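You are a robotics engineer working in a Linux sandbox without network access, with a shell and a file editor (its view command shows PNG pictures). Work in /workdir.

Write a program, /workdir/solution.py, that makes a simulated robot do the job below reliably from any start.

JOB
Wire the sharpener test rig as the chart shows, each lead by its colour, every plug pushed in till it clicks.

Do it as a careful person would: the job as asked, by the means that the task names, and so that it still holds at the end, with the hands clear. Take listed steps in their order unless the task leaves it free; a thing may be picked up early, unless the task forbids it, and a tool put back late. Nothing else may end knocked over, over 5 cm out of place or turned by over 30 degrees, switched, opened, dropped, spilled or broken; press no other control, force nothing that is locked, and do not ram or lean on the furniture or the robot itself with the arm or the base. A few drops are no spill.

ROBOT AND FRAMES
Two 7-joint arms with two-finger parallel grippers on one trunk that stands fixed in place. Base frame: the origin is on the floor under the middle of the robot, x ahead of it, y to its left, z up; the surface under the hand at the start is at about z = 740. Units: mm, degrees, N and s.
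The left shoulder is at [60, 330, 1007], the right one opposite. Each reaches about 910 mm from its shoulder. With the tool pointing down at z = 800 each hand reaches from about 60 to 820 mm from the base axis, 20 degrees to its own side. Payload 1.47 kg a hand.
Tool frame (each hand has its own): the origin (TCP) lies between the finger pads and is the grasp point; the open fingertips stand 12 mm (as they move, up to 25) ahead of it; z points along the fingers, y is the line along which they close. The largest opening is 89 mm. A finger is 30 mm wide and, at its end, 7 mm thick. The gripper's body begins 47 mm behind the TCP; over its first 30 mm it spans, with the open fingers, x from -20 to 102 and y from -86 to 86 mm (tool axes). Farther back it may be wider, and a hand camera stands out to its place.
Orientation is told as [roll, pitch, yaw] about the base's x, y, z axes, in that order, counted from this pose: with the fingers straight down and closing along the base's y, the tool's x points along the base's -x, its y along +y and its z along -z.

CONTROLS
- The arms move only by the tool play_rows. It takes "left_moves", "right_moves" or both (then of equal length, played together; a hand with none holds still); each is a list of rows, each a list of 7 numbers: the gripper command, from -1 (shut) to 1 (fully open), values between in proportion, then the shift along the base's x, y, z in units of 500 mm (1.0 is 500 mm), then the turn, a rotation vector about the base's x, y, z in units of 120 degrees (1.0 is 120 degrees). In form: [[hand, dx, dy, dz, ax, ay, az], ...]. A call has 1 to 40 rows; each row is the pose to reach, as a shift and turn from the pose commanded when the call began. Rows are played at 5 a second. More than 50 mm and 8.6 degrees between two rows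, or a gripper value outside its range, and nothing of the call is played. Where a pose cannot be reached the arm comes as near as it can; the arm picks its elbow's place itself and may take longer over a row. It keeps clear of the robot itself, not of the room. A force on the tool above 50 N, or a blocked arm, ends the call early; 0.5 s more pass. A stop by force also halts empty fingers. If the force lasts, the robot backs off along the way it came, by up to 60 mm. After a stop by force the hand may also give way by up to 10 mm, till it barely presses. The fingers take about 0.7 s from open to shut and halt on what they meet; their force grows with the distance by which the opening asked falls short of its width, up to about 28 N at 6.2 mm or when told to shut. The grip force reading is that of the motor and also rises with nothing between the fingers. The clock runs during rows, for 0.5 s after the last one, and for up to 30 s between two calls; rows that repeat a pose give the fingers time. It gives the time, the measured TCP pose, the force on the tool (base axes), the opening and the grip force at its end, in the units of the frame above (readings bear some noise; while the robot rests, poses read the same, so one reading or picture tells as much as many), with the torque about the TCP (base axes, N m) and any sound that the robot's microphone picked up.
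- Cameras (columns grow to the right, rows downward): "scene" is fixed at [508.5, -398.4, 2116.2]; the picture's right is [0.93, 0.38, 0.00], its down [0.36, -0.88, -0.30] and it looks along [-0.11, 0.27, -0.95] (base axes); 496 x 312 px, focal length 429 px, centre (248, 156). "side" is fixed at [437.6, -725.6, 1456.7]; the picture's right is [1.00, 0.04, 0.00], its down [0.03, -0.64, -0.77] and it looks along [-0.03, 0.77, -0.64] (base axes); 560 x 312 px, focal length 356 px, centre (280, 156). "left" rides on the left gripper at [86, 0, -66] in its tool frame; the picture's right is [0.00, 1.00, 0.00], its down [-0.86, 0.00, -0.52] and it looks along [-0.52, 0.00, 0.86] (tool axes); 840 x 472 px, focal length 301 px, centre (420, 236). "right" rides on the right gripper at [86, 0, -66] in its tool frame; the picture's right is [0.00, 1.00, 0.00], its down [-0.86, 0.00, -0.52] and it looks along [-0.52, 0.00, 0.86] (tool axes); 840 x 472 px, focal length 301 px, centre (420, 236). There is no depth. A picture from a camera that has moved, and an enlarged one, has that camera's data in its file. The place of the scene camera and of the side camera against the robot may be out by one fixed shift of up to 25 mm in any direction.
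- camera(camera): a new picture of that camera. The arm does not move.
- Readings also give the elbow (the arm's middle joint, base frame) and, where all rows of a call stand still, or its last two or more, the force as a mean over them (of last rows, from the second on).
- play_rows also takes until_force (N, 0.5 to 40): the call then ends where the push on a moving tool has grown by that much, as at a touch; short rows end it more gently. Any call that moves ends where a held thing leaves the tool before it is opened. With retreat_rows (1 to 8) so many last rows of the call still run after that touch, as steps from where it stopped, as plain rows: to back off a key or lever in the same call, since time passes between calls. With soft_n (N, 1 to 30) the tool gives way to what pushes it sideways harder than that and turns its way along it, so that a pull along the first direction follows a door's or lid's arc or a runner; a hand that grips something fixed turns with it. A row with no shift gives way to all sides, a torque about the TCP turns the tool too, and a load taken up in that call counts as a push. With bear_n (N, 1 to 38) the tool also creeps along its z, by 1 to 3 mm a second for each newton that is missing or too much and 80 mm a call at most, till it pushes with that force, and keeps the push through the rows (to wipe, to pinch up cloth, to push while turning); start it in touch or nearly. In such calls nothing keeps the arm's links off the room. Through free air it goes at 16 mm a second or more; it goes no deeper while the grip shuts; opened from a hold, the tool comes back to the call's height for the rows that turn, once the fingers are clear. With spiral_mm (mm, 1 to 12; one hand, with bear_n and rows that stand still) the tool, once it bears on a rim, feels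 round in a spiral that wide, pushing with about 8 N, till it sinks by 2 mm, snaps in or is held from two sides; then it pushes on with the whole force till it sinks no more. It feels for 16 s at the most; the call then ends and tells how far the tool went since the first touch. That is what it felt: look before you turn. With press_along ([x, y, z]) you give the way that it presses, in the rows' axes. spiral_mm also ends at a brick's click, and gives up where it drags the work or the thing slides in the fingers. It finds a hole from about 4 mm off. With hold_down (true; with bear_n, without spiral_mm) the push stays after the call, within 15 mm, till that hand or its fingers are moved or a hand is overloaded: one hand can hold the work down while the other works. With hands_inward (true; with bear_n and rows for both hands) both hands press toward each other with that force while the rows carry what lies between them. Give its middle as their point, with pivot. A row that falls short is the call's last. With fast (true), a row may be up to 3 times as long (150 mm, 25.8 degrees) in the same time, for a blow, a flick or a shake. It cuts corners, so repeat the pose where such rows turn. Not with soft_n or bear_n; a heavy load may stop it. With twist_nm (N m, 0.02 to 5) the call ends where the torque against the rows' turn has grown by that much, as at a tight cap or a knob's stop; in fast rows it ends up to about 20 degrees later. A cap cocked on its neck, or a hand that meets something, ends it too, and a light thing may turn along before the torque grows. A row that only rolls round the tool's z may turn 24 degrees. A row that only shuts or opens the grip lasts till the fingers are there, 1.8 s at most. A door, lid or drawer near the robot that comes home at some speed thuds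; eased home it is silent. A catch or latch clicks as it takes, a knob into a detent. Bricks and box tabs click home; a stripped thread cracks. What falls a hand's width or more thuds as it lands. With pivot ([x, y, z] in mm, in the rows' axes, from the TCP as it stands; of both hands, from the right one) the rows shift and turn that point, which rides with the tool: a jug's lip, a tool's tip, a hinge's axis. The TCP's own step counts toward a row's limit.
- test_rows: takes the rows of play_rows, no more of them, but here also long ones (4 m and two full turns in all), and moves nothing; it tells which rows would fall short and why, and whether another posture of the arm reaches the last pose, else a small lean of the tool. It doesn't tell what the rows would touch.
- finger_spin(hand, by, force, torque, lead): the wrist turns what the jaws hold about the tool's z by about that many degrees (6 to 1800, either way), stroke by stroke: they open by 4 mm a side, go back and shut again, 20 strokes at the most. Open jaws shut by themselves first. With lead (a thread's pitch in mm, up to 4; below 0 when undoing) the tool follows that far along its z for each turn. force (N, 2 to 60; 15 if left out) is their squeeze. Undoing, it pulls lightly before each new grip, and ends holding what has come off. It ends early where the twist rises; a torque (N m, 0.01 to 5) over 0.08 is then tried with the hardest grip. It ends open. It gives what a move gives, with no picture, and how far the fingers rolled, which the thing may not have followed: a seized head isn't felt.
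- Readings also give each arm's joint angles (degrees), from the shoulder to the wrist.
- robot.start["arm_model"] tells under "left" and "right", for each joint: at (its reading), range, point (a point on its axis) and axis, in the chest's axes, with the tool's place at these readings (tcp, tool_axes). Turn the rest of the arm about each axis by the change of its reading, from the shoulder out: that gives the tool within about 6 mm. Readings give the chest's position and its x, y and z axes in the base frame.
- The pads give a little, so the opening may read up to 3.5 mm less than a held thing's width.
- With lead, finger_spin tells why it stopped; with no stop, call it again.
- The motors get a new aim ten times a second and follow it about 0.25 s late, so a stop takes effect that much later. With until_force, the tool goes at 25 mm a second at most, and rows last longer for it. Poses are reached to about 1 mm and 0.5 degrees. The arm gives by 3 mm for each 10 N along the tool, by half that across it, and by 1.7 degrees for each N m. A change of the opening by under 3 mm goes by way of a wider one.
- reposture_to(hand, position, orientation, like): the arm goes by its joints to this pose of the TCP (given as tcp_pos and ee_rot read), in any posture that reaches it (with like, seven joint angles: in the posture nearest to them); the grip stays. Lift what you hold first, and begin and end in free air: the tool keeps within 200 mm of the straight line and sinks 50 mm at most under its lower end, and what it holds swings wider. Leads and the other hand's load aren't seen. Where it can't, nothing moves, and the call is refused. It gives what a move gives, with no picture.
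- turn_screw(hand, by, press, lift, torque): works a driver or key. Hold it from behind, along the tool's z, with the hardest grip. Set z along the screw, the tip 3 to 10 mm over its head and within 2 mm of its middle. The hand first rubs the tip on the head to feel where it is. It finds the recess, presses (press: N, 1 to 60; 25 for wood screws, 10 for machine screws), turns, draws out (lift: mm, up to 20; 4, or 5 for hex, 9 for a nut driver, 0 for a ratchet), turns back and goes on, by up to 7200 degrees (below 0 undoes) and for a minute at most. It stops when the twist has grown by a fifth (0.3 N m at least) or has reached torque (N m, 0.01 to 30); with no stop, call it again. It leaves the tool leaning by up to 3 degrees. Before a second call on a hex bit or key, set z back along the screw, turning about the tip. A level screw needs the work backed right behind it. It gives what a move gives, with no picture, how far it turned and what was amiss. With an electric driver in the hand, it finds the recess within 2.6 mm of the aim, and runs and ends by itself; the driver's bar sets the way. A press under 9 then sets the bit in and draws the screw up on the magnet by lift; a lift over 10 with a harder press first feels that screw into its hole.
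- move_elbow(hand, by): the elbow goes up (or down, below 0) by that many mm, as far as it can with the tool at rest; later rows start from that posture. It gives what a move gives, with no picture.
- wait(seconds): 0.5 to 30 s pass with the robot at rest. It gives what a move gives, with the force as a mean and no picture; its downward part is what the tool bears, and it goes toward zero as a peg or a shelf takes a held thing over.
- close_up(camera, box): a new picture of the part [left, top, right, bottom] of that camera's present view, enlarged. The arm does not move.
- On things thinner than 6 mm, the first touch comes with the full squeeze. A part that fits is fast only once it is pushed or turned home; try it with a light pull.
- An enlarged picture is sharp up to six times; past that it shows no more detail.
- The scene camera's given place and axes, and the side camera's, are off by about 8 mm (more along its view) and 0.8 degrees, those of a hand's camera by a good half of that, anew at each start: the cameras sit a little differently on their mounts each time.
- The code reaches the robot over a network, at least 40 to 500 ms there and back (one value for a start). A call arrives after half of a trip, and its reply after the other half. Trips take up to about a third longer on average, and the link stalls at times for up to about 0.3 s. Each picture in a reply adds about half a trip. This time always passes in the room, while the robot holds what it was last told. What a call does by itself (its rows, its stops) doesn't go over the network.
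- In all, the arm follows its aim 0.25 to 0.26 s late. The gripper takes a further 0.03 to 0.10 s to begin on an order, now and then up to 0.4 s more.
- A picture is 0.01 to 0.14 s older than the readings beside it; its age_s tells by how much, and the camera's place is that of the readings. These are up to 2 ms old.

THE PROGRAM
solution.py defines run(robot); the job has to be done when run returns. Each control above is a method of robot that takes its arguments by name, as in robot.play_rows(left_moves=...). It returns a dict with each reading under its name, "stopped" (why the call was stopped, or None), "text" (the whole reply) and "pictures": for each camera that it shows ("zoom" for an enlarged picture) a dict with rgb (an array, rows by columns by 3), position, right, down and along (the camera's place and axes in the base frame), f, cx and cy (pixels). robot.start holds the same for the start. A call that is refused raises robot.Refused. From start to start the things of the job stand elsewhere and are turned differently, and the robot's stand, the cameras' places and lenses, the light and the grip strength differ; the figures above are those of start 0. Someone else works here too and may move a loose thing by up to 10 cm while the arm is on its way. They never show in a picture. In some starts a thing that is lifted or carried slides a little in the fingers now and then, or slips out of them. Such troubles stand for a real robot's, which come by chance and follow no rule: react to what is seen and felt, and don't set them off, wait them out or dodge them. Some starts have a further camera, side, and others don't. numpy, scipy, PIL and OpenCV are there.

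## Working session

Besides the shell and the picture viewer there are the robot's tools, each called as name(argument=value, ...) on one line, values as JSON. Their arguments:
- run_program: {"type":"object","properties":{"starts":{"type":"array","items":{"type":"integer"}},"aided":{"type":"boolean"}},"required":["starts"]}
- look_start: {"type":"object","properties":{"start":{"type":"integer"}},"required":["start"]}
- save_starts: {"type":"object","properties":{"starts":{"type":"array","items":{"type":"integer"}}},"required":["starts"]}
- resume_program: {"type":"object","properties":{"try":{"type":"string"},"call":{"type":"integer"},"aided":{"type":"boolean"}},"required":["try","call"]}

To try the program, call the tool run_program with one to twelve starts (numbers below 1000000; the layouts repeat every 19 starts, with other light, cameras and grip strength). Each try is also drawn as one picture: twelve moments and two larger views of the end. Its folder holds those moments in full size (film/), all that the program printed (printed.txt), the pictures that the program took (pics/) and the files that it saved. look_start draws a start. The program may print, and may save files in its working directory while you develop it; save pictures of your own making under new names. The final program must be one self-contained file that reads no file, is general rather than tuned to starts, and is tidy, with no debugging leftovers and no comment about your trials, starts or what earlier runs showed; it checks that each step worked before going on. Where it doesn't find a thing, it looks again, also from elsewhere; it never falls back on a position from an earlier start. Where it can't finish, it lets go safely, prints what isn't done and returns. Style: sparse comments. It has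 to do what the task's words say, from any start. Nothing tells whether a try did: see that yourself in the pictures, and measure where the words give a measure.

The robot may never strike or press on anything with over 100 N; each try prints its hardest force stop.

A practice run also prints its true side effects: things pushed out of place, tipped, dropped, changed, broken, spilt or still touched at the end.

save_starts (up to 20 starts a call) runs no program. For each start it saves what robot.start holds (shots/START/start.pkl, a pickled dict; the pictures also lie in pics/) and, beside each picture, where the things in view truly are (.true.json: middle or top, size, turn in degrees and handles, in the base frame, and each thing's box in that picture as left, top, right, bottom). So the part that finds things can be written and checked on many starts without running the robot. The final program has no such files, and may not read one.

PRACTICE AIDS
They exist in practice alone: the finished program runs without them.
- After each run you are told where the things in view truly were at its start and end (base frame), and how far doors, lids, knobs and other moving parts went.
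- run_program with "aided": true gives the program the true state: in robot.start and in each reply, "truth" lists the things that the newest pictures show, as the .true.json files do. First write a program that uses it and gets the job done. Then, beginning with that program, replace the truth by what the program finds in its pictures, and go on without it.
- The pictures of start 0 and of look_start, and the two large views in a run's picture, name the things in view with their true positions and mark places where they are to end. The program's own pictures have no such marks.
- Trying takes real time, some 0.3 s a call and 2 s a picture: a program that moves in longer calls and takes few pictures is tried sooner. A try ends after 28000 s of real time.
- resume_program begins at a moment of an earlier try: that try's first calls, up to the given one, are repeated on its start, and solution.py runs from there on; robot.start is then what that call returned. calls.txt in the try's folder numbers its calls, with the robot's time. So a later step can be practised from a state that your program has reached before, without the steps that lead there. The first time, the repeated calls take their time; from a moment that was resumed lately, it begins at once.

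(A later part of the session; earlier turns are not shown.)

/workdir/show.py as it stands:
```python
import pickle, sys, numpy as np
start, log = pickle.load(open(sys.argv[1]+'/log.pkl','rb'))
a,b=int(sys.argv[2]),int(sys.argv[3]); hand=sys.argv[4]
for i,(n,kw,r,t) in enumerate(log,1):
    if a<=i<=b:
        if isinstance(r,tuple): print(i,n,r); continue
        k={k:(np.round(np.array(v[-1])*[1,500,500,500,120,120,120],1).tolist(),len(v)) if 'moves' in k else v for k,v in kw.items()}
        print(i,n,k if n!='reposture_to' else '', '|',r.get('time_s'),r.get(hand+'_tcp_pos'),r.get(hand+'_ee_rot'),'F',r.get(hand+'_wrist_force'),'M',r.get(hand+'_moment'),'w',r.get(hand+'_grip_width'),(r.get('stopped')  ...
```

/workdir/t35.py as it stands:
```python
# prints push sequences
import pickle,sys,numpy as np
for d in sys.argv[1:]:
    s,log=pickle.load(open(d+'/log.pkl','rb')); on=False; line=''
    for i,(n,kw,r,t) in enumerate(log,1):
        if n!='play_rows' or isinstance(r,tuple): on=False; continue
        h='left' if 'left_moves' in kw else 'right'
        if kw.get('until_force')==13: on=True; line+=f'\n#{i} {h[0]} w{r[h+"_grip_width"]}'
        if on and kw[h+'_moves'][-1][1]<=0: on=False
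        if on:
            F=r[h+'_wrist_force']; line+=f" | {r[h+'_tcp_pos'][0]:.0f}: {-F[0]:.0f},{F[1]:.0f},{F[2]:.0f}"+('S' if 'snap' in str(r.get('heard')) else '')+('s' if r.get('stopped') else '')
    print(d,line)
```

run_program(starts=[40,43,45,46,47,48,50,51,52,57,61,63])

```text
start 40: the program ran to its end; ended at 532 s after 292 calls; force stops 0; side effects: none; picture: runs/019_start40/film.png
truly, at the start (base frame, mm): red lead middle [331.0, 50.0, 743.0]; red plug middle [429.0, 123.0, 747.0], turned -80.0 degrees; red plug middle [448.0, 15.0, 747.0], turned -80.0 degrees; yellow lead middle [324.0, 241.0, 743.0]; yellow plug middle [412.0, 326.0, 747.0], turned -73.0 degrees; yellow plug middle [444.0, 220.0, 747.0], turned -73.0 degrees; green lead middle [360.0, -286.0, 743.0]; green plug middle [473.0, -240.0, 747.0], turned -95.0 degrees; green plug middle [464.0, -350.0, 747.0], turned -95.0 degrees; blue lead middle [361.0, -138.0, 743.0]; blue plug middle [465.0, -74.0, 747.0], turned -85.0 degrees; blue plug middle [474.0, -183.0, 747.0], turned -85.0 degrees
truly, at the end (base frame, mm): red lead middle [417.0, 211.0, 766.0]; red plug middle [520.0, 290.0, 785.0], turned -90.0 degrees; red plug middle [520.0, 130.0, 785.0], turned -90.0 degrees; yellow lead middle [434.0, 75.0, 767.0]; yellow plug middle [520.0, -30.0, 785.0], turned -90.0 degrees; yellow plug middle [520.0, 190.0, 785.0], turned -90.0 degrees; green lead middle [435.0, -79.0, 769.0]; green plug middle [520.0, -195.0, 785.0], turned -90.0 degrees; green plug middle [520.0, 30.0, 785.0], turned -90.0 degrees; blue lead middle [419.0, -223.0, 766.0]; blue plug middle [520.0, -135.0, 785.0], turned -90.0 degrees; blue plug middle [520.0, -310.0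, 785.0], turned -90.0 degrees
real 741 robot 532 {'approach': 8, 'snap': 8}

start 43: the program ran to its end; ended at 815 s after 401 calls; force stops 0; side effects: none; picture: runs/019_start43/film.png
truly, at the start (base frame, mm): red lead middle [400.0, 63.0, 743.0]; red plug middle [505.0, 125.0, 747.0], turned -87.0 degrees; red plug middle [513.0, 15.0, 747.0], turned -87.0 degrees; yellow lead middle [357.0, 148.0, 744.0]; yellow plug middle [477.0, 177.0, 747.0], turned -104.0 degrees; yellow plug middle [448.0, 66.0, 747.0], turned -105.0 degrees; green lead middle [403.0, -129.0, 744.0]; green plug middle [526.0, -112.0, 747.0], turned -110.0 degrees; green plug middle [486.0, -218.0, 747.0], turned -109.0 degrees; blue lead middle [391.0, -121.0, 743.0]; blue plug middle [490.0, -49.0, 747.0], turned -81.0 degrees; blue plug middle [507.0, -157.0, 747.0], turned -81.0 degrees
truly, at the end (base frame, mm): red lead middle [518.0, 209.0, 764.0]; red plug middle [620.0, 290.0, 785.0], turned -90.0 degrees; red plug middle [620.0, 130.0, 785.0], turned -90.0 degrees; yellow lead middle [528.0, 79.0, 765.0]; yellow plug middle [620.0, 190.0, 785.0], turned -90.0 degrees; yellow plug middle [620.0, -30.0, 785.0], turned -90.0 degrees; green lead middle [528.0, -83.0, 768.0]; green plug middle [620.0, 30.0, 785.0], turned -90.0 degrees; green plug middle [620.0, -195.0, 785.0], turned -90.0 degrees; blue lead middle [520.0, -228.0, 767.0]; blue plug middle [620.0, -135.0, 785.0], turned -91.0 degrees; blue plug middle [620.0, -310.0, 785.0], turned -90.0 degrees
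real 1102 robot 814 {'approach': 13, 'snap': 8, 'take_hold!': 1}

start 45: the program ran to its end; ended at 525 s after 293 calls; force stops 0; side effects: none; picture: runs/019_start45/film.png
truly, at the start (base frame, mm): red lead middle [313.0, 38.0, 744.0]; red plug middle [411.0, 112.0, 747.0], turned -79.0 degrees; red plug middle [430.0, 3.0, 747.0], turned -80.0 degrees; yellow lead middle [359.0, 136.0, 743.0]; yellow plug middle [473.0, 179.0, 747.0], turned -96.0 degrees; yellow plug middle [461.0, 69.0, 747.0], turned -96.0 degrees; green lead middle [308.0, -190.0, 744.0]; green plug middle [406.0, -118.0, 747.0], turned -82.0 degrees; green plug middle [426.0, -225.0, 747.0], turned -80.0 degrees; blue lead middle [334.0, -85.0, 743.0]; blue plug middle [454.0, -65.0, 747.0], turned -108.0 degrees; blue plug middle [421.0, -170.0, 747.0], turned -105.0 degrees
truly, at the end (base frame, mm): red lead middle [417.0, 211.0, 766.0]; red plug middle [520.0, 290.0, 785.0], turned -90.0 degrees; red plug middle [520.0, 130.0, 785.0], turned -90.0 degrees; yellow lead middle [428.0, 79.0, 766.0]; yellow plug middle [520.0, 190.0, 785.0], turned -90.0 degrees; yellow plug middle [520.0, -30.0, 785.0], turned -90.0 degrees; green lead middle [427.0, -83.0, 773.0]; green plug middle [520.0, 30.0, 785.0], turned -90.0 degrees; green plug middle [520.0, -195.0, 785.0], turned -90.0 degrees; blue lead middle [419.0, -222.0, 766.0]; blue plug middle [520.0, -135.0, 785.0], turned -90.0 degrees; blue plug middle [520.0, -310.0, 785.0], turned -90.0 degrees
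real 754 robot 525 {'approach': 8, 'snap': 8}

start 46: the program ran to its end; ended at 641 s after 333 calls; force stops 0; side effects: none; picture: runs/019_start46/film.png
truly, at the start (base frame, mm): red lead middle [469.0, 136.0, 743.0]; red plug middle [591.0, 153.0, 747.0], turned -109.0 degrees; red plug middle [556.0, 49.0, 747.0], turned -109.0 degrees; yellow lead middle [402.0, 290.0, 743.0]; yellow plug middle [507.0, 353.0, 747.0], turned -86.0 degrees; yellow plug middle [515.0, 243.0, 747.0], turned -86.0 degrees; green lead middle [367.0, -246.0, 743.0]; green plug middle [455.0, -162.0, 747.0], turned -73.0 degrees; green plug middle [487.0, -267.0, 747.0], turned -73.0 degrees; blue lead middle [398.0, -100.0, 743.0]; blue plug middle [470.0, -1.0, 747.0], turned -63.0 degrees; blue plug middle [520.0, -99.0, 747.0], turned -63.0 degrees
truly, at the end (base frame, mm): red lead middle [517.0, 260.0, 766.0]; red plug middle [620.0, 340.0, 785.0], turned -90.0 degrees; red plug middle [620.0, 180.0, 785.0], turned -90.0 degrees; yellow lead middle [527.0, 130.0, 767.0]; yellow plug middle [620.0, 240.0, 785.0], turned -90.0 degrees; yellow plug middle [620.0, 20.0, 785.0], turned -90.0 degrees; green lead middle [527.0, -32.0, 771.0]; green plug middle [620.0, 80.0, 785.0], turned -90.0 degrees; green plug middle [620.0, -145.0, 785.0], turned -90.0 degrees; blue lead middle [520.0, -173.0, 765.0]; blue plug middle [620.0, -85.0, 785.0], turned -90.0 degrees; blue plug middle [620.0, -260.0, 785.0], turned -90.0 degrees
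real 871 robot 641 {'approach': 10, 'snap': 8}

start 47: the program ran to its end; ended at 908 s after 437 calls; force stops 0; side effects: none; picture: runs/019_start47/film.png
truly, at the start (base frame, mm): red lead middle [357.0, 56.0, 745.0]; red plug middle [479.0, 62.0, 747.0], turned -114.0 degrees; red plug middle [433.0, -40.0, 747.0], turned -114.0 degrees; yellow lead middle [360.0, 164.0, 744.0]; yellow plug middle [473.0, 218.0, 747.0], turned -91.0 degrees; yellow plug middle [464.0, 108.0, 747.0], turned -89.0 degrees; green lead middle [329.0, -240.0, 743.0]; green plug middle [414.0, -155.0, 747.0], turned -75.0 degrees; green plug middle [452.0, -264.0, 747.0], turned -74.0 degrees; blue lead middle [335.0, -130.0, 744.0]; blue plug middle [452.0, -93.0, 747.0], turned -99.0 degrees; blue plug middle [433.0, -201.0, 747.0], turned -99.0 degrees
truly, at the end (base frame, mm): red lead middle [418.0, 160.0, 763.0]; red plug middle [520.0, 240.0, 785.0], turned -90.0 degrees; red plug middle [520.0, 80.0, 785.0], turned -90.0 degrees; yellow lead middle [426.0, 31.0, 770.0]; yellow plug middle [520.0, 140.0, 785.0], turned -90.0 degrees; yellow plug middle [520.0, -80.0, 785.0], turned -90.0 degrees; green lead middle [429.0, -132.0, 767.0]; green plug middle [520.0, -20.0, 785.0], turned -90.0 degrees; green plug middle [520.0, -245.0, 785.0], turned -90.0 degrees; blue lead middle [419.0, -273.0, 767.0]; blue plug middle [520.0, -185.0, 785.0], turned -90.0 degrees; blue plug middle [520.0, -360.0, 785.0], turned -90.0 degrees
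real 1215 robot 908 {'approach': 14, 'snap': 8}

start 48: the program ran to its end; ended at 595 s after 325 calls; force stops 0; side effects: none; picture: runs/019_start48/film.png
truly, at the start (base frame, mm): red lead middle [410.0, 55.0, 743.0]; red plug middle [520.0, 110.0, 747.0], turned -90.0 degrees; red plug middle [520.0, 0.0, 747.0], turned -90.0 degrees; yellow lead middle [353.0, 126.0, 744.0]; yellow plug middle [466.0, 169.0, 747.0], turned -96.0 degrees; yellow plug middle [456.0, 61.0, 747.0], turned -97.0 degrees; green lead middle [287.0, -294.0, 742.0]; green plug middle [356.0, -193.0, 747.0], turned -61.0 degrees; green plug middle [409.0, -289.0, 747.0], turned -61.0 degrees; blue lead middle [376.0, -84.0, 743.0]; blue plug middle [495.0, -56.0, 747.0], turned -104.0 degrees; blue plug middle [469.0, -163.0, 747.0], turned -104.0 degrees
truly, at the end (base frame, mm): red lead middle [467.0, 210.0, 765.0]; red plug middle [570.0, 290.0, 785.0], turned -90.0 degrees; red plug middle [570.0, 130.0, 785.0], turned -89.0 degrees; yellow lead middle [477.0, 79.0, 767.0]; yellow plug middle [570.0, 190.0, 785.0], turned -90.0 degrees; yellow plug middle [570.0, -30.0, 785.0], turned -90.0 degrees; green lead middle [477.0, -82.0, 771.0]; green plug middle [570.0, 30.0, 785.0], turned -90.0 degrees; green plug middle [570.0, -195.0, 785.0], turned -90.0 degrees; blue lead middle [470.0, -223.0, 765.0]; blue plug middle [570.0, -135.0, 785.0], turned -90.0 degrees; blue plug middle [570.0, -310.0, 785.0], turned -90.0 degrees
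real 836 robot 595 {'approach': 9, 'snap': 8}

start 50: the program ran to its end; ended at 767 s after 358 calls; force stops 0; side effects: none; picture: runs/019_start50/film.png
truly, at the start (base frame, mm): red lead middle [421.0, 89.0, 743.0]; red plug middle [529.0, 146.0, 747.0], turned -89.0 degrees; red plug middle [531.0, 36.0, 747.0], turned -89.0 degrees; yellow lead middle [490.0, 278.0, 743.0]; yellow plug middle [573.0, 368.0, 747.0], turned -69.0 degrees; yellow plug middle [611.0, 265.0, 747.0], turned -69.0 degrees; green lead middle [452.0, -246.0, 743.0]; green plug middle [558.0, -185.0, 747.0], turned -87.0 degrees; green plug middle [564.0, -295.0, 747.0], turned -87.0 degrees; blue lead middle [520.0, -93.0, 743.0]; blue plug middle [623.0, -28.0, 747.0], turned -85.0 degrees; blue plug middle [633.0, -137.0, 747.0], turned -85.0 degrees
truly, at the end (base frame, mm): red lead middle [578.0, 273.0, 773.0]; red plug middle [670.0, 180.0, 785.0], turned -90.0 degrees; red plug middle [670.0, 340.0, 785.0], turned -90.0 degrees; yellow lead middle [579.0, 129.0, 764.0]; yellow plug middle [670.0, 240.0, 785.0], turned -90.0 degrees; yellow plug middle [670.0, 20.0, 785.0], turned -90.0 degrees; green lead middle [578.0, -33.0, 772.0]; green plug middle [670.0, 80.0, 785.0], turned -90.0 degrees; green plug middle [670.0, -145.0, 785.0], turned -90.0 degrees; blue lead middle [569.0, -172.0, 765.0]; blue plug middle [670.0, -85.0, 785.0], turned -90.0 degrees; blue plug middle [670.0, -260.0, 785.0], turned -90.0 degrees
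real 998 robot 766 {'approach': 11, 'snap': 8, 'take_hold!': 1}

start 51: the program ran to its end; ended at 557 s after 296 calls; force stops 0; side effects: none; picture: runs/019_start51/film.png
truly, at the start (base frame, mm): red lead middle [486.0, 99.0, 743.0]; red plug middle [608.0, 100.0, 747.0], turned -116.0 degrees; red plug middle [560.0, 1.0, 747.0], turned -116.0 degrees; yellow lead middle [479.0, 319.0, 743.0]; yellow plug middle [601.0, 317.0, 747.0], turned -118.0 degrees; yellow plug middle [550.0, 220.0, 747.0], turned -117.0 degrees; green lead middle [416.0, -303.0, 743.0]; green plug middle [512.0, -228.0, 747.0], turned -79.0 degrees; green plug middle [534.0, -335.0, 747.0], turned -78.0 degrees; blue lead middle [527.0, -81.0, 743.0]; blue plug middle [648.0, -69.0, 747.0], turned -111.0 degrees; blue plug middle [609.0, -172.0, 747.0], turned -111.0 degrees
truly, at the end (base frame, mm): red lead middle [600.0, 239.0, 771.0]; red plug middle [670.0, 130.0, 785.0], turned -90.0 degrees; red plug middle [670.0, 290.0, 785.0], turned -90.0 degrees; yellow lead middle [577.0, 79.0, 768.0]; yellow plug middle [670.0, 190.0, 785.0], turned -90.0 degrees; yellow plug middle [670.0, -30.0, 785.0], turned -90.0 degrees; green lead middle [577.0, -82.0, 772.0]; green plug middle [670.0, 30.0, 785.0], turned -90.0 degrees; green plug middle [670.0, -195.0, 785.0], turned -90.0 degrees; blue lead middle [570.0, -222.0, 765.0]; blue plug middle [670.0, -135.0, 785.0], turned -90.0 degrees; blue plug middle [670.0, -310.0, 785.0], turned -90.0 degrees
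real 749 robot 557 {'approach': 9, 'snap': 8}

start 52: the program ran to its end; ended at 631 s after 321 calls; force stops 0; side effects: none; picture: runs/019_start52/film.png
truly, at the start (base frame, mm): red lead middle [353.0, 111.0, 743.0]; red plug middle [475.0, 120.0, 747.0], turned -113.0 degrees; red plug middle [433.0, 18.0, 747.0], turned -113.0 degrees; yellow lead middle [340.0, 240.0, 743.0]; yellow plug middle [435.0, 316.0, 747.0], turned -78.0 degrees; yellow plug middle [458.0, 209.0, 747.0], turned -78.0 degrees; green lead middle [225.0, -186.0, 742.0]; green plug middle [330.0, -124.0, 747.0], turned -86.0 degrees; green plug middle [338.0, -232.0, 747.0], turned -86.0 degrees; blue lead middle [353.0, -40.0, 743.0]; blue plug middle [475.0, -42.0, 747.0], turned -118.0 degrees; blue plug middle [424.0, -139.0, 747.0], turned -118.0 degrees
truly, at the end (base frame, mm): red lead middle [417.0, 210.0, 765.0]; red plug middle [520.0, 290.0, 785.0], turned -90.0 degrees; red plug middle [520.0, 130.0, 785.0], turned -90.0 degrees; yellow lead middle [434.0, 76.0, 769.0]; yellow plug middle [520.0, -30.0, 785.0], turned -90.0 degrees; yellow plug middle [520.0, 190.0, 785.0], turned -90.0 degrees; green lead middle [427.0, -82.0, 771.0]; green plug middle [520.0, 30.0, 785.0], turned -90.0 degrees; green plug middle [520.0, -195.0, 785.0], turned -90.0 degrees; blue lead middle [419.0, -223.0, 765.0]; blue plug middle [520.0, -135.0, 785.0], turned -90.0 degrees; blue plug middle [520.0, -310.0, 785.0], turned -90.0 degrees
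real 840 robot 631 {'approach': 9, 'push_home!': 1, 'snap': 7}

start 57: the program ran to its end; ended at 682 s after 315 calls; force stops 0; side effects: none; picture: runs/019_start57/film.png
truly, at the start (base frame, mm): red lead middle [366.0, -48.0, 743.0]; red plug middle [464.0, 25.0, 747.0], turned -80.0 degrees; red plug middle [484.0, -83.0, 747.0], turned -80.0 degrees; yellow lead middle [331.0, 145.0, 743.0]; yellow plug middle [386.0, 254.0, 747.0], turned -54.0 degrees; yellow plug middle [451.0, 165.0, 747.0], turned -54.0 degrees; green lead middle [311.0, -200.0, 744.0]; green plug middle [435.0, -206.0, 747.0], turned -115.0 degrees; green plug middle [380.0, -299.0, 747.0], turned -120.0 degrees; blue lead middle [317.0, -124.0, 746.0]; blue plug middle [399.0, -34.0, 747.0], turned -68.0 degrees; blue plug middle [439.0, -136.0, 747.0], turned -70.0 degrees
truly, at the end (base frame, mm): red lead middle [419.0, 205.0, 767.0]; red plug middle [520.0, 130.0, 785.0], turned 90.0 degrees; red plug middle [520.0, 290.0, 785.0], turned -90.0 degrees; yellow lead middle [427.0, 80.0, 767.0]; yellow plug middle [520.0, 190.0, 785.0], turned -90.0 degrees; yellow plug middle [519.0, -30.0, 785.0], turned -90.0 degrees; green lead middle [427.0, -83.0, 772.0]; green plug middle [520.0, 30.0, 785.0], turned -90.0 degrees; green plug middle [520.0, -195.0, 785.0], turned -90.0 degrees; blue lead middle [419.0, -216.0, 777.0]; blue plug middle [520.0, -310.0, 785.0], turned -90.0 degrees; blue plug middle [520.0, -135.0, 785.0], turned 90.0 degrees
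real 923 robot 681 {'approach': 9, 'snap': 8}

start 61: the program ran to its end; ended at 1033 s after 475 calls; force stops 0; side effects: none; picture: runs/019_start61/film.png
truly, at the start (base frame, mm): red lead middle [406.0, -129.0, 743.0]; red plug middle [501.0, -54.0, 747.0], turned -80.0 degrees; red plug middle [526.0, -161.0, 747.0], turned -78.0 degrees; yellow lead middle [301.0, 19.0, 743.0]; yellow plug middle [382.0, 111.0, 747.0], turned -68.0 degrees; yellow plug middle [423.0, 9.0, 747.0], turned -68.0 degrees; green lead middle [281.0, -208.0, 742.0]; green plug middle [384.0, -139.0, 747.0], turned -83.0 degrees; green plug middle [395.0, -248.0, 747.0], turned -83.0 degrees; blue lead middle [376.0, -167.0, 744.0]; blue plug middle [488.0, -117.0, 747.0], turned -91.0 degrees; blue plug middle [481.0, -226.0, 747.0], turned -92.0 degrees
truly, at the end (base frame, mm): red lead middle [533.0, 123.0, 781.0]; red plug middle [570.0, 80.0, 785.0], turned -90.0 degrees; red plug middle [570.0, 240.0, 785.0], turned -90.0 degrees; yellow lead middle [478.0, 28.0, 765.0]; yellow plug middle [570.0, 140.0, 785.0], turned -90.0 degrees; yellow plug middle [570.0, -80.0, 785.0], turned -90.0 degrees; green lead middle [478.0, -133.0, 770.0]; green plug middle [570.0, -20.0, 785.0], turned -90.0 degrees; green plug middle [570.0, -245.0, 785.0], turned -90.0 degrees; blue lead middle [467.0, -270.0, 785.0]; blue plug middle [570.0, -360.0, 785.0], turned 90.0 degrees; blue plug middle [570.0, -185.0, 785.0], turned 90.0 degrees
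real 1544 robot 1032 {'approach': 14, 'snap': 8, 'push_home!': 1}

start 63: the program ran to its end; ended at 839 s after 401 calls; force stops 0; side effects: none; picture: runs/019_start63/film.png
truly, at the start (base frame, mm): red lead middle [420.0, 46.0, 743.0]; red plug middle [540.0, 68.0, 747.0], turned -106.0 degrees; red plug middle [512.0, -27.0, 747.0], turned -98.0 degrees; yellow lead middle [489.0, 182.0, 743.0]; yellow plug middle [583.0, 261.0, 747.0], turned -77.0 degrees; yellow plug middle [608.0, 154.0, 747.0], turned -77.0 degrees; green lead middle [511.0, -100.0, 744.0]; green plug middle [625.0, -52.0, 747.0], turned -93.0 degrees; green plug middle [616.0, -162.0, 747.0], turned -94.0 degrees; blue lead middle [509.0, -46.0, 743.0]; blue plug middle [621.0, 3.0, 747.0], turned -93.0 degrees; blue plug middle [615.0, -107.0, 747.0], turned -93.0 degrees
truly, at the end (base frame, mm): red lead middle [611.0, 295.0, 772.0]; red plug middle [670.0, 180.0, 785.0], turned -90.0 degrees; red plug middle [670.0, 340.0, 785.0], turned -90.0 degrees; yellow lead middle [576.0, 131.0, 770.0]; yellow plug middle [670.0, 240.0, 785.0], turned -90.0 degrees; yellow plug middle [670.0, 20.0, 785.0], turned -90.0 degrees; green lead middle [579.0, -33.0, 766.0]; green plug middle [670.0, 80.0, 785.0], turned -90.0 degrees; green plug middle [670.0, -145.0, 785.0], turned -90.0 degrees; blue lead middle [575.0, -164.0, 762.0]; blue plug middle [670.0, -85.0, 785.0], turned -90.0 degrees; blue plug middle [670.0, -260.0, 785.0], turned -90.0 degrees
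real 1083 robot 839 {'approach': 12, 'snap': 8, 'take_hold!': 1}
```

```bash
cd /workdir; cp -r src src_v3b; python3 summ.py runs/019_start{52,61,43,50,63,47} | grep -v "survey" | cut -c1-150; python3 t35.py runs/019_start52 runs/019_start61 | cut -c1-330
```

```text
== runs/019_start52
54s #37 r s7 c221 (415,-134,748) y-28  push_home#58!
117s #68 r s7 c52 (509,-310,786) y-0 REPUSH OK
162s #92 l s5 c156 (446,-88,748) y49  OK
237s #124 l s0 c211 (466,124,747) y-22  OK
298s #153 r s2 c60 (416,56,747) y-58  OK
356s #185 r s3 c207 (320,-124,748) y4  OK
416s #214 r s6 c38 (340,-202,748) y-85  OK
488s #250 l s1 c620 (448,207,748) y13  OK
557s #286 l s4 c36 (426,316,748) y18  OK
== runs/019_start61
46s #37 r s4 c350 (414,5,747) y22  OK
104s #67 l s1 c210 (381,103,747) y74  OK
178s #102 r s2 c1105 (516,-164,748) y12 LAY b0
251s #127 l s0 c1059 (395,25,747) y40  OK
384s #175 l s3 c1566 (448,120,747) y-12 LAY b55
492s #214 r s5 c1560 (489,6,748) y-74 LAY b135
570s #239 l s2 c641 (404,74,748) y161  OK
627s #269 r s6 c410 (336,-26,748) y-55  OK
702s #304 l s3 c885 (392,7,748) y84 LAY b55
745s #322 l s3 c200 (460,-147,748) y17  OK
814s #358 r s7 c471 (452,-49,751) y59  push_home#381!
888s #398 l s5 c751 (431,-113,748) y65 LAY b35
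930s #416 l s5 c311 (387,-168,747) y30  OK
987s #447 r s7 c100 (484,-312,749) y-12  OK
== runs/019_start43
48s #37 r s4 c167 (438,70,747) y-15  OK
109s #67 l s1 c247 (474,171,748) y54  OK
201s #107 r s2 c751 (502,15,747) y3 LAY b35
250s #126 l s2 c478 (437,77,748) y-1  take_hold#131!
303s #147 r s6 c518 (476,-213,747) y-19  OK
356s #176 l s3 c437 (528,-96,747) y14  OK
412s #204 r s7 c349 (498,-158,747) y10  OK
487s #240 l s5 c751 (480,-73,748) y72 LAY b35
527s #258 l s5 c92 (432,-123,747) y43  OK
596s #295 r s2 c751 (437,77,747) y-1 LAY b35
651s #320 l s2 c482 (444,124,747) y-2  OK
725s #357 l s0 c781 (494,134,747) y-37 LAY b35
770s #375 l s0 c48 (510,238,748) y0  OK
== runs/019_start50
56s #37 r s5 c288 (613,-29,748) y5  OK
114s #66 r s7 c56 (623,-142,748) y17  OK
175s #95 l s4 c427 (603,262,747) y20  OK
251s #132 l s1 c242 (546,258,748) y67  OK
333s #169 l s2 c560 (519,146,748) y2  OK
395s #200 l s0 c103 (526,36,748) y-46  OK
479s #235 r s3 c766 (548,-186,747) y3 LAY b45
537s #254 l s3 c208 (559,-18,748) y5  OK
612s #290 r s6 c766 (517,-179,747) y-66 LAY b45 take_hold#296!
663s #313 l s6 c804 (520,-172,748) y-83 LAY b55
716s #332 r s6 c38 (556,-70,747) y-33  OK
== runs/019_start63
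54s #37 r s6 c405 (606,-160,748) y-3  OK
107s #66 l s3 c250 (615,-49,748) y-3  OK
193s #103 l s2 c593 (531,71,748) y-16  OK
275s #139 l s0 c730 (510,-19,747) y-66 LAY b0
333s #157 l s0 c302 (564,301,750) y36  OK
419s #197 r s7 c810 (605,-106,748) y-3 LAY b75
476s #216 l s1 c260 (572,258,748) y14  OK
536s #253 l s4 c49 (603,148,747) y0  OK
607s #291 r s7 c320 (562,-214,747) y-2  OK
682s #329 r s5 c817 (562,-22,748) y38 LAY b55 take_hold#335!
736s #353 r s5 c944 (565,-27,748) y68 LAY b105
784s #371 r s5 c67 (578,-174,747) y13  OK
== runs/019_start47
50s #37 r s7 c279 (424,-199,748) y-8  OK
109s #66 l s5 c176 (436,-114,749) y49  OK
188s #104 l s0 c693 (471,67,748) y-24  OK
274s #139 r s2 c641 (412,7,747) y-58  OK
331s #169 l s3 c207 (411,-166,748) y21  OK
391s #198 r s6 c457 (439,-244,747) y-51  OK
459s #233 l s1 c755 (444,279,749) y-5 LAY b0
518s #259 l s1 c768 (395,279,748) y4 LAY b0
580s #285 l s1 c763 (367,288,748) y38 LAY b0
641s #311 l s1 c833 (372,276,748) y33 LAY b35
700s #336 r s4 c1052 (451,279,750) y51 LAY b145
752s #354 r s1 c336 (315,190,749) y55  OK
819s #390 l s4 c772 (455,91,748) y33 LAY b45
857s #408 l s4 c0 (404,-1,747) y-24  OK
runs/019_start52 
#48 r w13.9 | 488: 10,0,2 | 489: 12,0,1 | 493: 10,-1,0 | 495: 9,-0,-2 | 497: 9,1,-1 | 499: 14,-1,3 | 499: 19,-1,3 | 499: 21,-1,2 | 501: 22,-1,0 | 504: 22,-0,-2
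#75 r w14.0
#108 l w13.7 | 491: 15,8,-9 | 491: 18,8,-6 | 491: 19,7,-6 | 495: 18,4,-6 | 499: 16,3,-4 | 502: 16,5,-4S
#135 l w14.3 | 490: 11,1,3 | 492: 10,-0,1 | 494: 10,-2,0 | 496: 11,0,1 | 499: 11,0,-0S | 500: 14,2,3 | 501: 18,3,3
#164 r w13.4 | 486: 1,-0,1s | 486: 6,-2,2 | 486: 9,-2,2 | 487: 11,-3,3 | 488: 12,-2,2 | 489: 14,-2,4 | 492: 11,1,-0 | 495: 11,1,1 | 499: 12,1,0S | 499: 14,-2,1 | 499: 18,-4,3
#196 r w13.6 | 486: 10,-1,3 | 487: 12,-2,3 | 489: 12,-1,1 | 492: 11,-1,2 | 495: 10,0,-1 | 497: 10,1,-0S | 498: 15,-2,3 | 498: 17,-1,1
#225 r w13.6 | 487: 8,-1,5 | 488: 11,-1,1 | 489: 12,-1,1 | 492: 11,0,1 | 495: 11,-1,1 | 498: 10,0,2S | 499: 11,-0,0 | 499: 17,-2,2
#261 l w14.0 | 489: 9,2,1 | 491: 9,2,-2 | 494: 9,0,1 | 497: 8,1,-1 | 499: 9,1,1S | 500: 11,1,-0 | 500: 18,2,4
#302 l w13.7 | 484: -0,0,1s | 484: 4,2,2 | 484: 7,2,3 | 485: 10,2,2 | 486: 13,3,1 | 487: 14,3,2 | 491: 12,2,1 | 495: 9,-0,-0 | 497: 11,1,1S | 497: 14,3,2 | 497: 19,2,1
runs/019_start61 
#48 r w14.1 | 538: 10,-1,1 | 539: 14,-2,3 | 540: 16,-2,4 | 543: 13,0,1 | 547: 11,-1,0 | 549: 10,1,0S | 550: 14,1,1 | 550: 19,-2,3
#78 l w13.6 | 539: 11,2,2 | 542: 8,1,1 | 544: 9,1,1 | 546: 8,-0,-0 | 549: 8,-0,-1S | 550: 14,2,3 | 550: 18,2,2
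#138 l w13.6 | 540: 11,2,2 | 541: 13,3,3 | 544: 11,1,0 | 546: 12,-0,0 | 549: 11,1,0S | 551: 14,0,1 | 551: 18,2,3
#250 l w13.6 | 538: 11,1,3 | 539: 12,2,4 | 542: 12,2,1 | 544: 10,1,0 | 547: 11,0,0 | 549: 11,-0,0S | 550: 14,0,3 | 550: 20,3,5
#280 r w13.9 | 539: 11,0,1 | 541: 8,-1,-1 | 543: 9,-0,-1 | 546: 9,-0,0 | 548: 10,-1,2S | 549: 12,-0,1 | 550: 17,-1,2
#333 l w14.0 | 539: 10,3,3 | 540: 11,2,1 | 543: 8,1,1 | 546: 10,1,2 | 548: 9,1,2 | 550: 9,0,-2S | 550: 13,2,2 | 550: 18,2,4
#369 r w13.5 | 520: 1,0,-1s | 520: 8,-1,2 | 520: 13,1,2 | 521: 14,-0,1 | 522: 17,-1,-0 | 523: 18,0,-3 | 530: 6,-1,-1 | 536: 4,0,-1 | 538: 5,0,-2 | 541: 5,-1,-2 | 543: 4,0,0 | 547: 4,0,-1
#427 l w14.0 | 538: 8,4,2 | 539: 10,4,3 | 540: 12,2,1 | 544: 9,1,-0 | 546: 9,1,-0 | 549: 9,1,0S | 550: 11,1,0 | 550: 14,3,2 | 550: 18,3,3
#458 r w13.9 | 535: 2,-1,2s | 535: 10,-1,3 | 535: 12,-1,3 | 536: 14,0,2 | 537: 18,-1,4 | 543: 10,0,1 | 545: 9,0,-1 | 547: 12,1,1S | 547: 17,-0,1
```

```bash
cd /workdir; grep -E "^---|push_home|enter|held_plug" runs/019_start52/trace.txt | cut -c1-190
```

```text
--- 47s #35 home [] out {} 2 views
76s #46 held_plug  -> <[ 466.3 -309.3  782.9] y-0 p-0.3> | at [ 455.1 -309.4  805.    13.8   -0.1] w 13.9 F [-0.3 -0.1  0.3]
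80s #47 enter  -> [ 498.  -309.8  807.3   14.1   -0. ] | at [ 479.4 -310.1  807.9   13.9    0.1] w 13.9 F [-3.3 -0.1  0.5]
92s #58 push_home  -> False | at [ 503.2 -310.4  805.6   13.3    0.3] w 13.9 F [ -1.8   3.4 -10.1]
--- 109s #66 home [] out {7: 0.7} 2 views
132s #81 push_home  -> True | at [ 498.5 -310.3  803.5   13.1    0.6] w 14.0 F [-2.6  1.6 -7.7]
--- 149s #89 home [7] out {7: 0.7} 2 views
179s #101 held_plug  -> <[ 464.7 -134.6  783.4] y0 p0.2> | at [ 455.7 -134.8  805.5   14.2   -0. ] w 13.7 F [ 0.3 -0.5  0. ]
185s #105 held_plug  -> <[ 465.7 -134.7  785.7] y0 p0.4> | at [ 456.8 -134.8  808.    14.     0.1] w 13.7 F [-0.6  0.3  0.2]
207s #107 enter  -> [ 500.1 -135.1  806.4   15.    -0. ] | at [ 490.7 -134.1  812.    13.6    0.5] w 13.7 F [-10.1   6.8 -10.5]
215s #114 push_home  -> True | at [ 501.5 -133.9  810.2   14.1    0.3] w 13.7 F [-4.8 -2.5 -8.1]
--- 232s #122 home [5, 7] out {5: 0.7, 7: 1.3} 2 views
258s #133 held_plug  -> <[465.4 291.5 784.5] y-0 p-0.0> | at [455.3 291.3 806.6  13.6  -0.1] w 14.3 F [-0.6  0.7  0.7]
262s #134 enter  -> [499.3 289.9 807.5  13.6  -0. ] | at [481.3 289.7 807.8  13.6   0.3] w 14.3 F [-2.3 -0.9  0.9]
271s #142 push_home  -> True | at [500.3 290.  807.1  13.5   0.1] w 14.3 F [-2.2 -0.4 -2.9]
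--- 288s #150 home [0, 5, 7] out {0: 0.5, 5: 0.7, 7: 1.7} 2 views
316s #162 held_plug  -> <[466.7 131.  784.6] y0 p0.1> | at [456.3 130.8 806.8  14.1  -0. ] w 13.4 F [-0.2  0.6 -0.2]
320s #163 enter  -> [499.1 130.  807.6  14.   -0. ] | at [479.  130.2 807.2  14.2  -0.1] w 13.4 F [-2.6  0.   2.1]
332s #175 push_home  -> True | at [499.1 129.6 808.2  13.5   0.2] w 13.4 F [-6.4  1.6 -1. ]
--- 351s #183 home [0, 2, 5, 7] out {0: -0.5, 2: -0.8, 5: 0.8, 7: 0.1} 2 views
379s #194 held_plug  -> <[469.4  30.4 786.1] y0 p-0.3> | at [456.6  30.4 808.4  13.7  -0. ] w 13.6 F [-0.7 -1.  -0.3]
382s #195 enter  -> [496.5  30.  807.5  14.   -0. ] | at [477.4  30.1 807.3  14.3   0.1] w 13.6 F [-2.7  0.5  0.6]
392s #204 push_home  -> True | at [497.5  29.6 807.1  13.5   0.5] w 13.6 F [-6.4  2.8 -2.6]
--- 410s #212 home [0, 2, 3, 5, 7] out {0: 0.0, 2: -0.5, 3: 0.6, 5: 1.1, 7: 0.8} 2 views
434s #223 held_plug  -> <[ 468.5 -194.3  786.1] y-0 p1.0> | at [ 455.1 -194.5  808.    14.3   -0.4] w 13.6 F [ 1.1  0.7 -0.3]
438s #224 enter  -> [ 496.4 -195.3  807.5   13.3   -0. ] | at [ 479.4 -195.5  806.9   13.2    0.3] w 13.6 F [-2.4  0.4  0.1]
448s #233 push_home  -> True | at [ 498.8 -195.3  806.8   12.7    0.3] w 13.6 F [-1.9  1.6 -3.8]
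--- 480s #248 home [0, 2, 3, 5, 6, 7] out {0: 0.0, 2: -0.6, 3: 0.5, 5: 1.0, 6: 0.6, 7: 1.1} 4 views
503s #259 held_plug  -> <[467.4 190.4 783.8] y0 p0.7> | at [456.  189.9 805.6  14.1   0.3] w 14.0 F [ 0.  -0.4 -0.2]
507s #260 enter  -> [498.4 189.5 807.3  13.4  -0. ] | at [479.8 189.4 808.1  13.4  -0. ] w 14.0 F [-2.   2.1  1.2]
516s #268 push_home  -> True | at [499.4 190.  806.9  13.   -0.4] w 14.0 F [-3.5 -0.8 -0.1]
--- 547s #283 home [0, 1, 2, 3, 5, 6, 7] out {0: 0.3, 1: -0.2, 2: -0.2, 3: 0.7, 5: 1.3, 6: 0.9, 7: 1.2} 4 views
587s #295 held_plug  -> <[468.1 -28.5 785.8] y0 p0.0> | at [455.8 -29.1 807.8  14.    0.1] w 13.5 F [-0.3  0.4 -0.2]
593s #299 held_plug  -> <[465.7 -30.3 785.8] y0 p-0.1> | at [453.9 -30.8 807.7  13.9   0.1] w 13.5 F [ 0.   0.5 -0.3]
599s #301 enter  -> [497.1 -30.5 806.2  15.   -0. ] | at [478.7 -31.1 805.8  14.2   0.2] w 13.7 F [-0.1  1.4 -0.3]
612s #313 push_home  -> True | at [497.2 -30.  807.9  13.5  -0.3] w 13.7 F [-5.7 -3.1 -2.2]
--- 631s #321 home [0, 1, 2, 3, 4, 5, 6, 7] out {0: 0.3, 1: -0.3, 2: -0.2, 3: 0.7, 4: 0.8, 5: 0.8, 6: 0.3, 7: 1.2} 2 views
real 840 robot 631 {'approach': 9, 'push_home!': 1, 'snap': 7}
```

```bash
cd /workdir; ls; wc -l src/*; cat build.sh; python3 show.py runs/019_start52 40 62 right
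```

```text
__pycache__
base.py
build.sh
cal0.pkl
cal1.pkl
cal16.pkl
cal18.pkl
cases
cases_cal.pkl
det_mend_a.pkl
det_mend_b.pkl
det_mend_c.pkl
det_new_a.pkl
det_new_b.pkl
det_new_c.pkl
det_old_a.pkl
det_old_b.pkl
det_old_c.pkl
devrec.py
ed.py
exp1.py
exp2.py
exp3.py
exp4.py
exp5.py
exp6.py
exp7.py
exp8.py
held.pkl
kin.py
ld.py
mkcases.py
mont.py
pics
resume_head.py
runs
shots
show.py
solution.py
src
src_old
src_v1
src_v2
src_v3
src_v3b
start0
summ.py
t1.py
t10.py
t11.py
t12.py
t13.py
t14.py
t15.py
t16.py
t17.py
t18.py
t19.py
t2.py
t20.py
t21.py
t22.py
t23.py
t24.py
t25.py
t26.py
t27.py
t28.py
t29.py
t3.py
t30.py
t31.py
t32.py
t33.py
t34.py
t35.py
t4.py
t5.py
t6.py
t7.py
t8.py
t9.py
v
  504 src/a_vision.py
  203 src/b_motion.py
  506 src/c_job.py
 1213 total
#!/bin/sh
cd /workdir
if [ "$1" = final ]; then cat src/a_vision.py src/b_motion.py src/c_job.py > solution.py; else cat src/a_vision.py src/b_motion.py src/c_job.py devrec.py > solution.py; fi
python3 -m py_compile solution.py
40 camera {'camera': 'right'} | None None None F None M None w None  
41 play_rows {'right_moves': ([-0.6, 0.1, -0.2, -62.2, 0.2, -0.1, 0.9], 3)} | 59.2 [407.7, -128.7, 788.6] [0.0, -13.9, -27.4] F [-0.1, -0.2, 0.7] M [-0.02, -0.02, -0.03] w 19.3  
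42 play_rows {'right_moves': ([-0.6, -2.5, -0.9, -19.4, -0.0, -0.1, 0.0], 5), 'until_force': 5} | 61.0 [404.2, -130.5, 769.1] [0.0, -13.9, -27.4] F [-0.4, 0.4, 0.9] M [-0.03, 0.04, -0.01] w 19.3  
43 play_rows {'right_moves': ([-1.0, 0.0, 0.0, 0.0, 0.0, 0.0, 0.0], 1)} | 62.3 [404.2, -130.6, 769.2] [0.0, -14.4, -27.4] F [0.1, 0.0, 1.0] M [0.0, 0.03, 0.03] w 13.9  
44 play_rows {'right_moves': ([-1.0, 51.6, -179.2, 37.2, 0.1, 0.4, 27.4], 15), 'until_force': 7} | 75.2 [455.2, -309.7, 804.8] [0.3, -13.8, -0.1] F [0.1, 0.0, -0.3] M [0.01, 0.0, 0.0] w 13.9  
45 wait {'seconds': 0.6} | 76.5 [455.1, -309.4, 805.0] [0.3, -13.8, -0.1] F [-0.3, -0.1, 0.3] M [0.0, -0.01, 0.01] w 13.9  
46 close_up {'camera': 'right', 'box': [295, 243, 544, 383]} | None None None F None M None w None  
47 play_rows {'right_moves': ([-1.0, 24.9, -0.4, 2.3, -0.3, -0.3, 0.0], 12), 'until_force': 6} | 80.5 [479.4, -310.1, 807.9] [-0.4, -13.9, 0.1] F [-3.3, -0.1, 0.5] M [0.02, 0.07, 0.03] w 13.9  
48 play_rows {'right_moves': ([-1.0, 12.6, -0.0, 0.0, 0.0, 0.0, 0.0], 4), 'until_force': 13} | 82.0 [488.2, -310.0, 807.4] [-0.4, -13.4, 0.1] F [-9.7, 0.1, 1.9] M [0.04, 0.14, -0.04] w 13.9  
49 play_rows {'right_moves': ([-1.0, 2.5, 0.0, 0.5, 0.0, 0.0, 0.0], 1)} | 83.0 [488.8, -309.7, 807.2] [-0.4, -13.2, 0.1] F [-12.0, 0.1, 1.2] M [0.0, 0.23, -0.03] w 13.9  
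50 play_rows {'right_moves': ([-1.0, 2.5, 0.0, 0.3, 0.0, 0.0, 0.0], 1)} | 84.0 [493.4, -309.7, 807.2] [-0.4, -13.2, 0.1] F [-10.0, -0.6, 0.1] M [0.02, 0.23, -0.01] w 13.9  
51 play_rows {'right_moves': ([-1.0, 2.5, -0.2, 0.0, 0.0, 0.0, 0.0], 1)} | 85.0 [495.2, -310.0, 807.4] [-0.4, -13.3, 0.2] F [-8.6, -0.4, -2.1] M [0.01, 0.25, 0.02] w 13.9  
52 play_rows {'right_moves': ([-1.0, 2.5, -0.1, -0.5, 0.0, 0.0, 0.0], 1)} | 86.0 [497.2, -310.3, 807.2] [-0.4, -13.3, 0.2] F [-9.2, 1.1, -0.6] M [0.04, 0.23, 0.02] w 13.9  
53 play_rows {'right_moves': ([-1.0, 2.5, 0.3, -0.2, 0.0, 0.0, 0.0], 1)} | 86.9 [498.9, -310.0, 807.3] [-0.4, -13.1, 0.2] F [-13.6, -0.9, 3.0] M [-0.01, 0.26, -0.02] w 13.9  
54 play_rows {'right_moves': ([-1.0, 2.5, -0.2, 0.8, 0.0, 0.0, 0.0], 1)} | 87.9 [499.1, -309.9, 807.2] [-0.5, -12.7, 0.2] F [-19.3, -1.4, 3.1] M [-0.05, 0.38, -0.05] w 13.9  
55 play_rows {'right_moves': ([-1.0, 2.5, -0.4, 0.8, 0.0, 0.0, 0.0], 1)} | 88.9 [499.3, -310.0, 807.1] [-0.5, -12.4, 0.2] F [-21.2, -0.7, 2.0] M [0.04, 0.49, -0.08] w 13.9  
56 play_rows {'right_moves': ([-1.0, 2.5, -0.2, 0.5, 0.0, 0.0, 0.0], 1)} | 89.9 [500.9, -310.1, 806.2] [-0.3, -12.4, 0.2] F [-22.4, -0.9, 0.3] M [0.06, 0.49, -0.06] w 13.9  
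57 play_rows {'right_moves': ([-1.0, 2.5, -0.2, 0.1, 0.0, 0.0, 0.0], 1)} | 90.8 [503.5, -310.1, 805.4] [-0.3, -12.3, 0.2] F [-21.9, -0.3, -1.6] M [0.02, 0.52, -0.03] w 13.9  
58 play_rows {'right_moves': ([-1.0, -8.8, 0.0, -0.0, 0.0, 0.0, 0.0], 2)} | 92.0 [503.2, -310.4, 805.6] [-0.1, -13.3, 0.3] F [-1.8, 3.4, -10.1] M [0.05, 0.24, 0.06] w 13.9  
59 play_rows {'right_moves': ([-0.6, 0.0, 0.0, 0.0, 0.0, 0.0, 0.0], 1)} | 93.6 [503.2, -310.4, 805.5] [-0.1, -13.3, 0.3] F [-0.4, 0.2, 0.1] M [0.01, 0.01, 0.03] w 19.5  
60 play_rows {'right_moves': ([-0.6, 0.0, 0.0, 194.5, 0.1, 0.0, 0.0], 6), 'until_force': 5} | 102.2 [506.1, -311.4, 1004.8] [-0.2, -13.8, 0.3] F [0.9, 0.3, -0.8] M [0.0, -0.05, 0.0] w 19.5  
61 reposture_to  | 103.7 [400.2, -229.5, 1060.0] [0.1, 8.0, 0.0] F [-0.6, 0.2, -0.3] M [-0.02, 0.03, -0.02] w 19.5  
62 wait {'seconds': 0.6} | 105.0 [400.2, -229.9, 1060.1] [0.1, 8.0, 0.0] F [-1.0, 0.4, 0.3] M [0.0, 0.0, 0.0] w 19.5  
```

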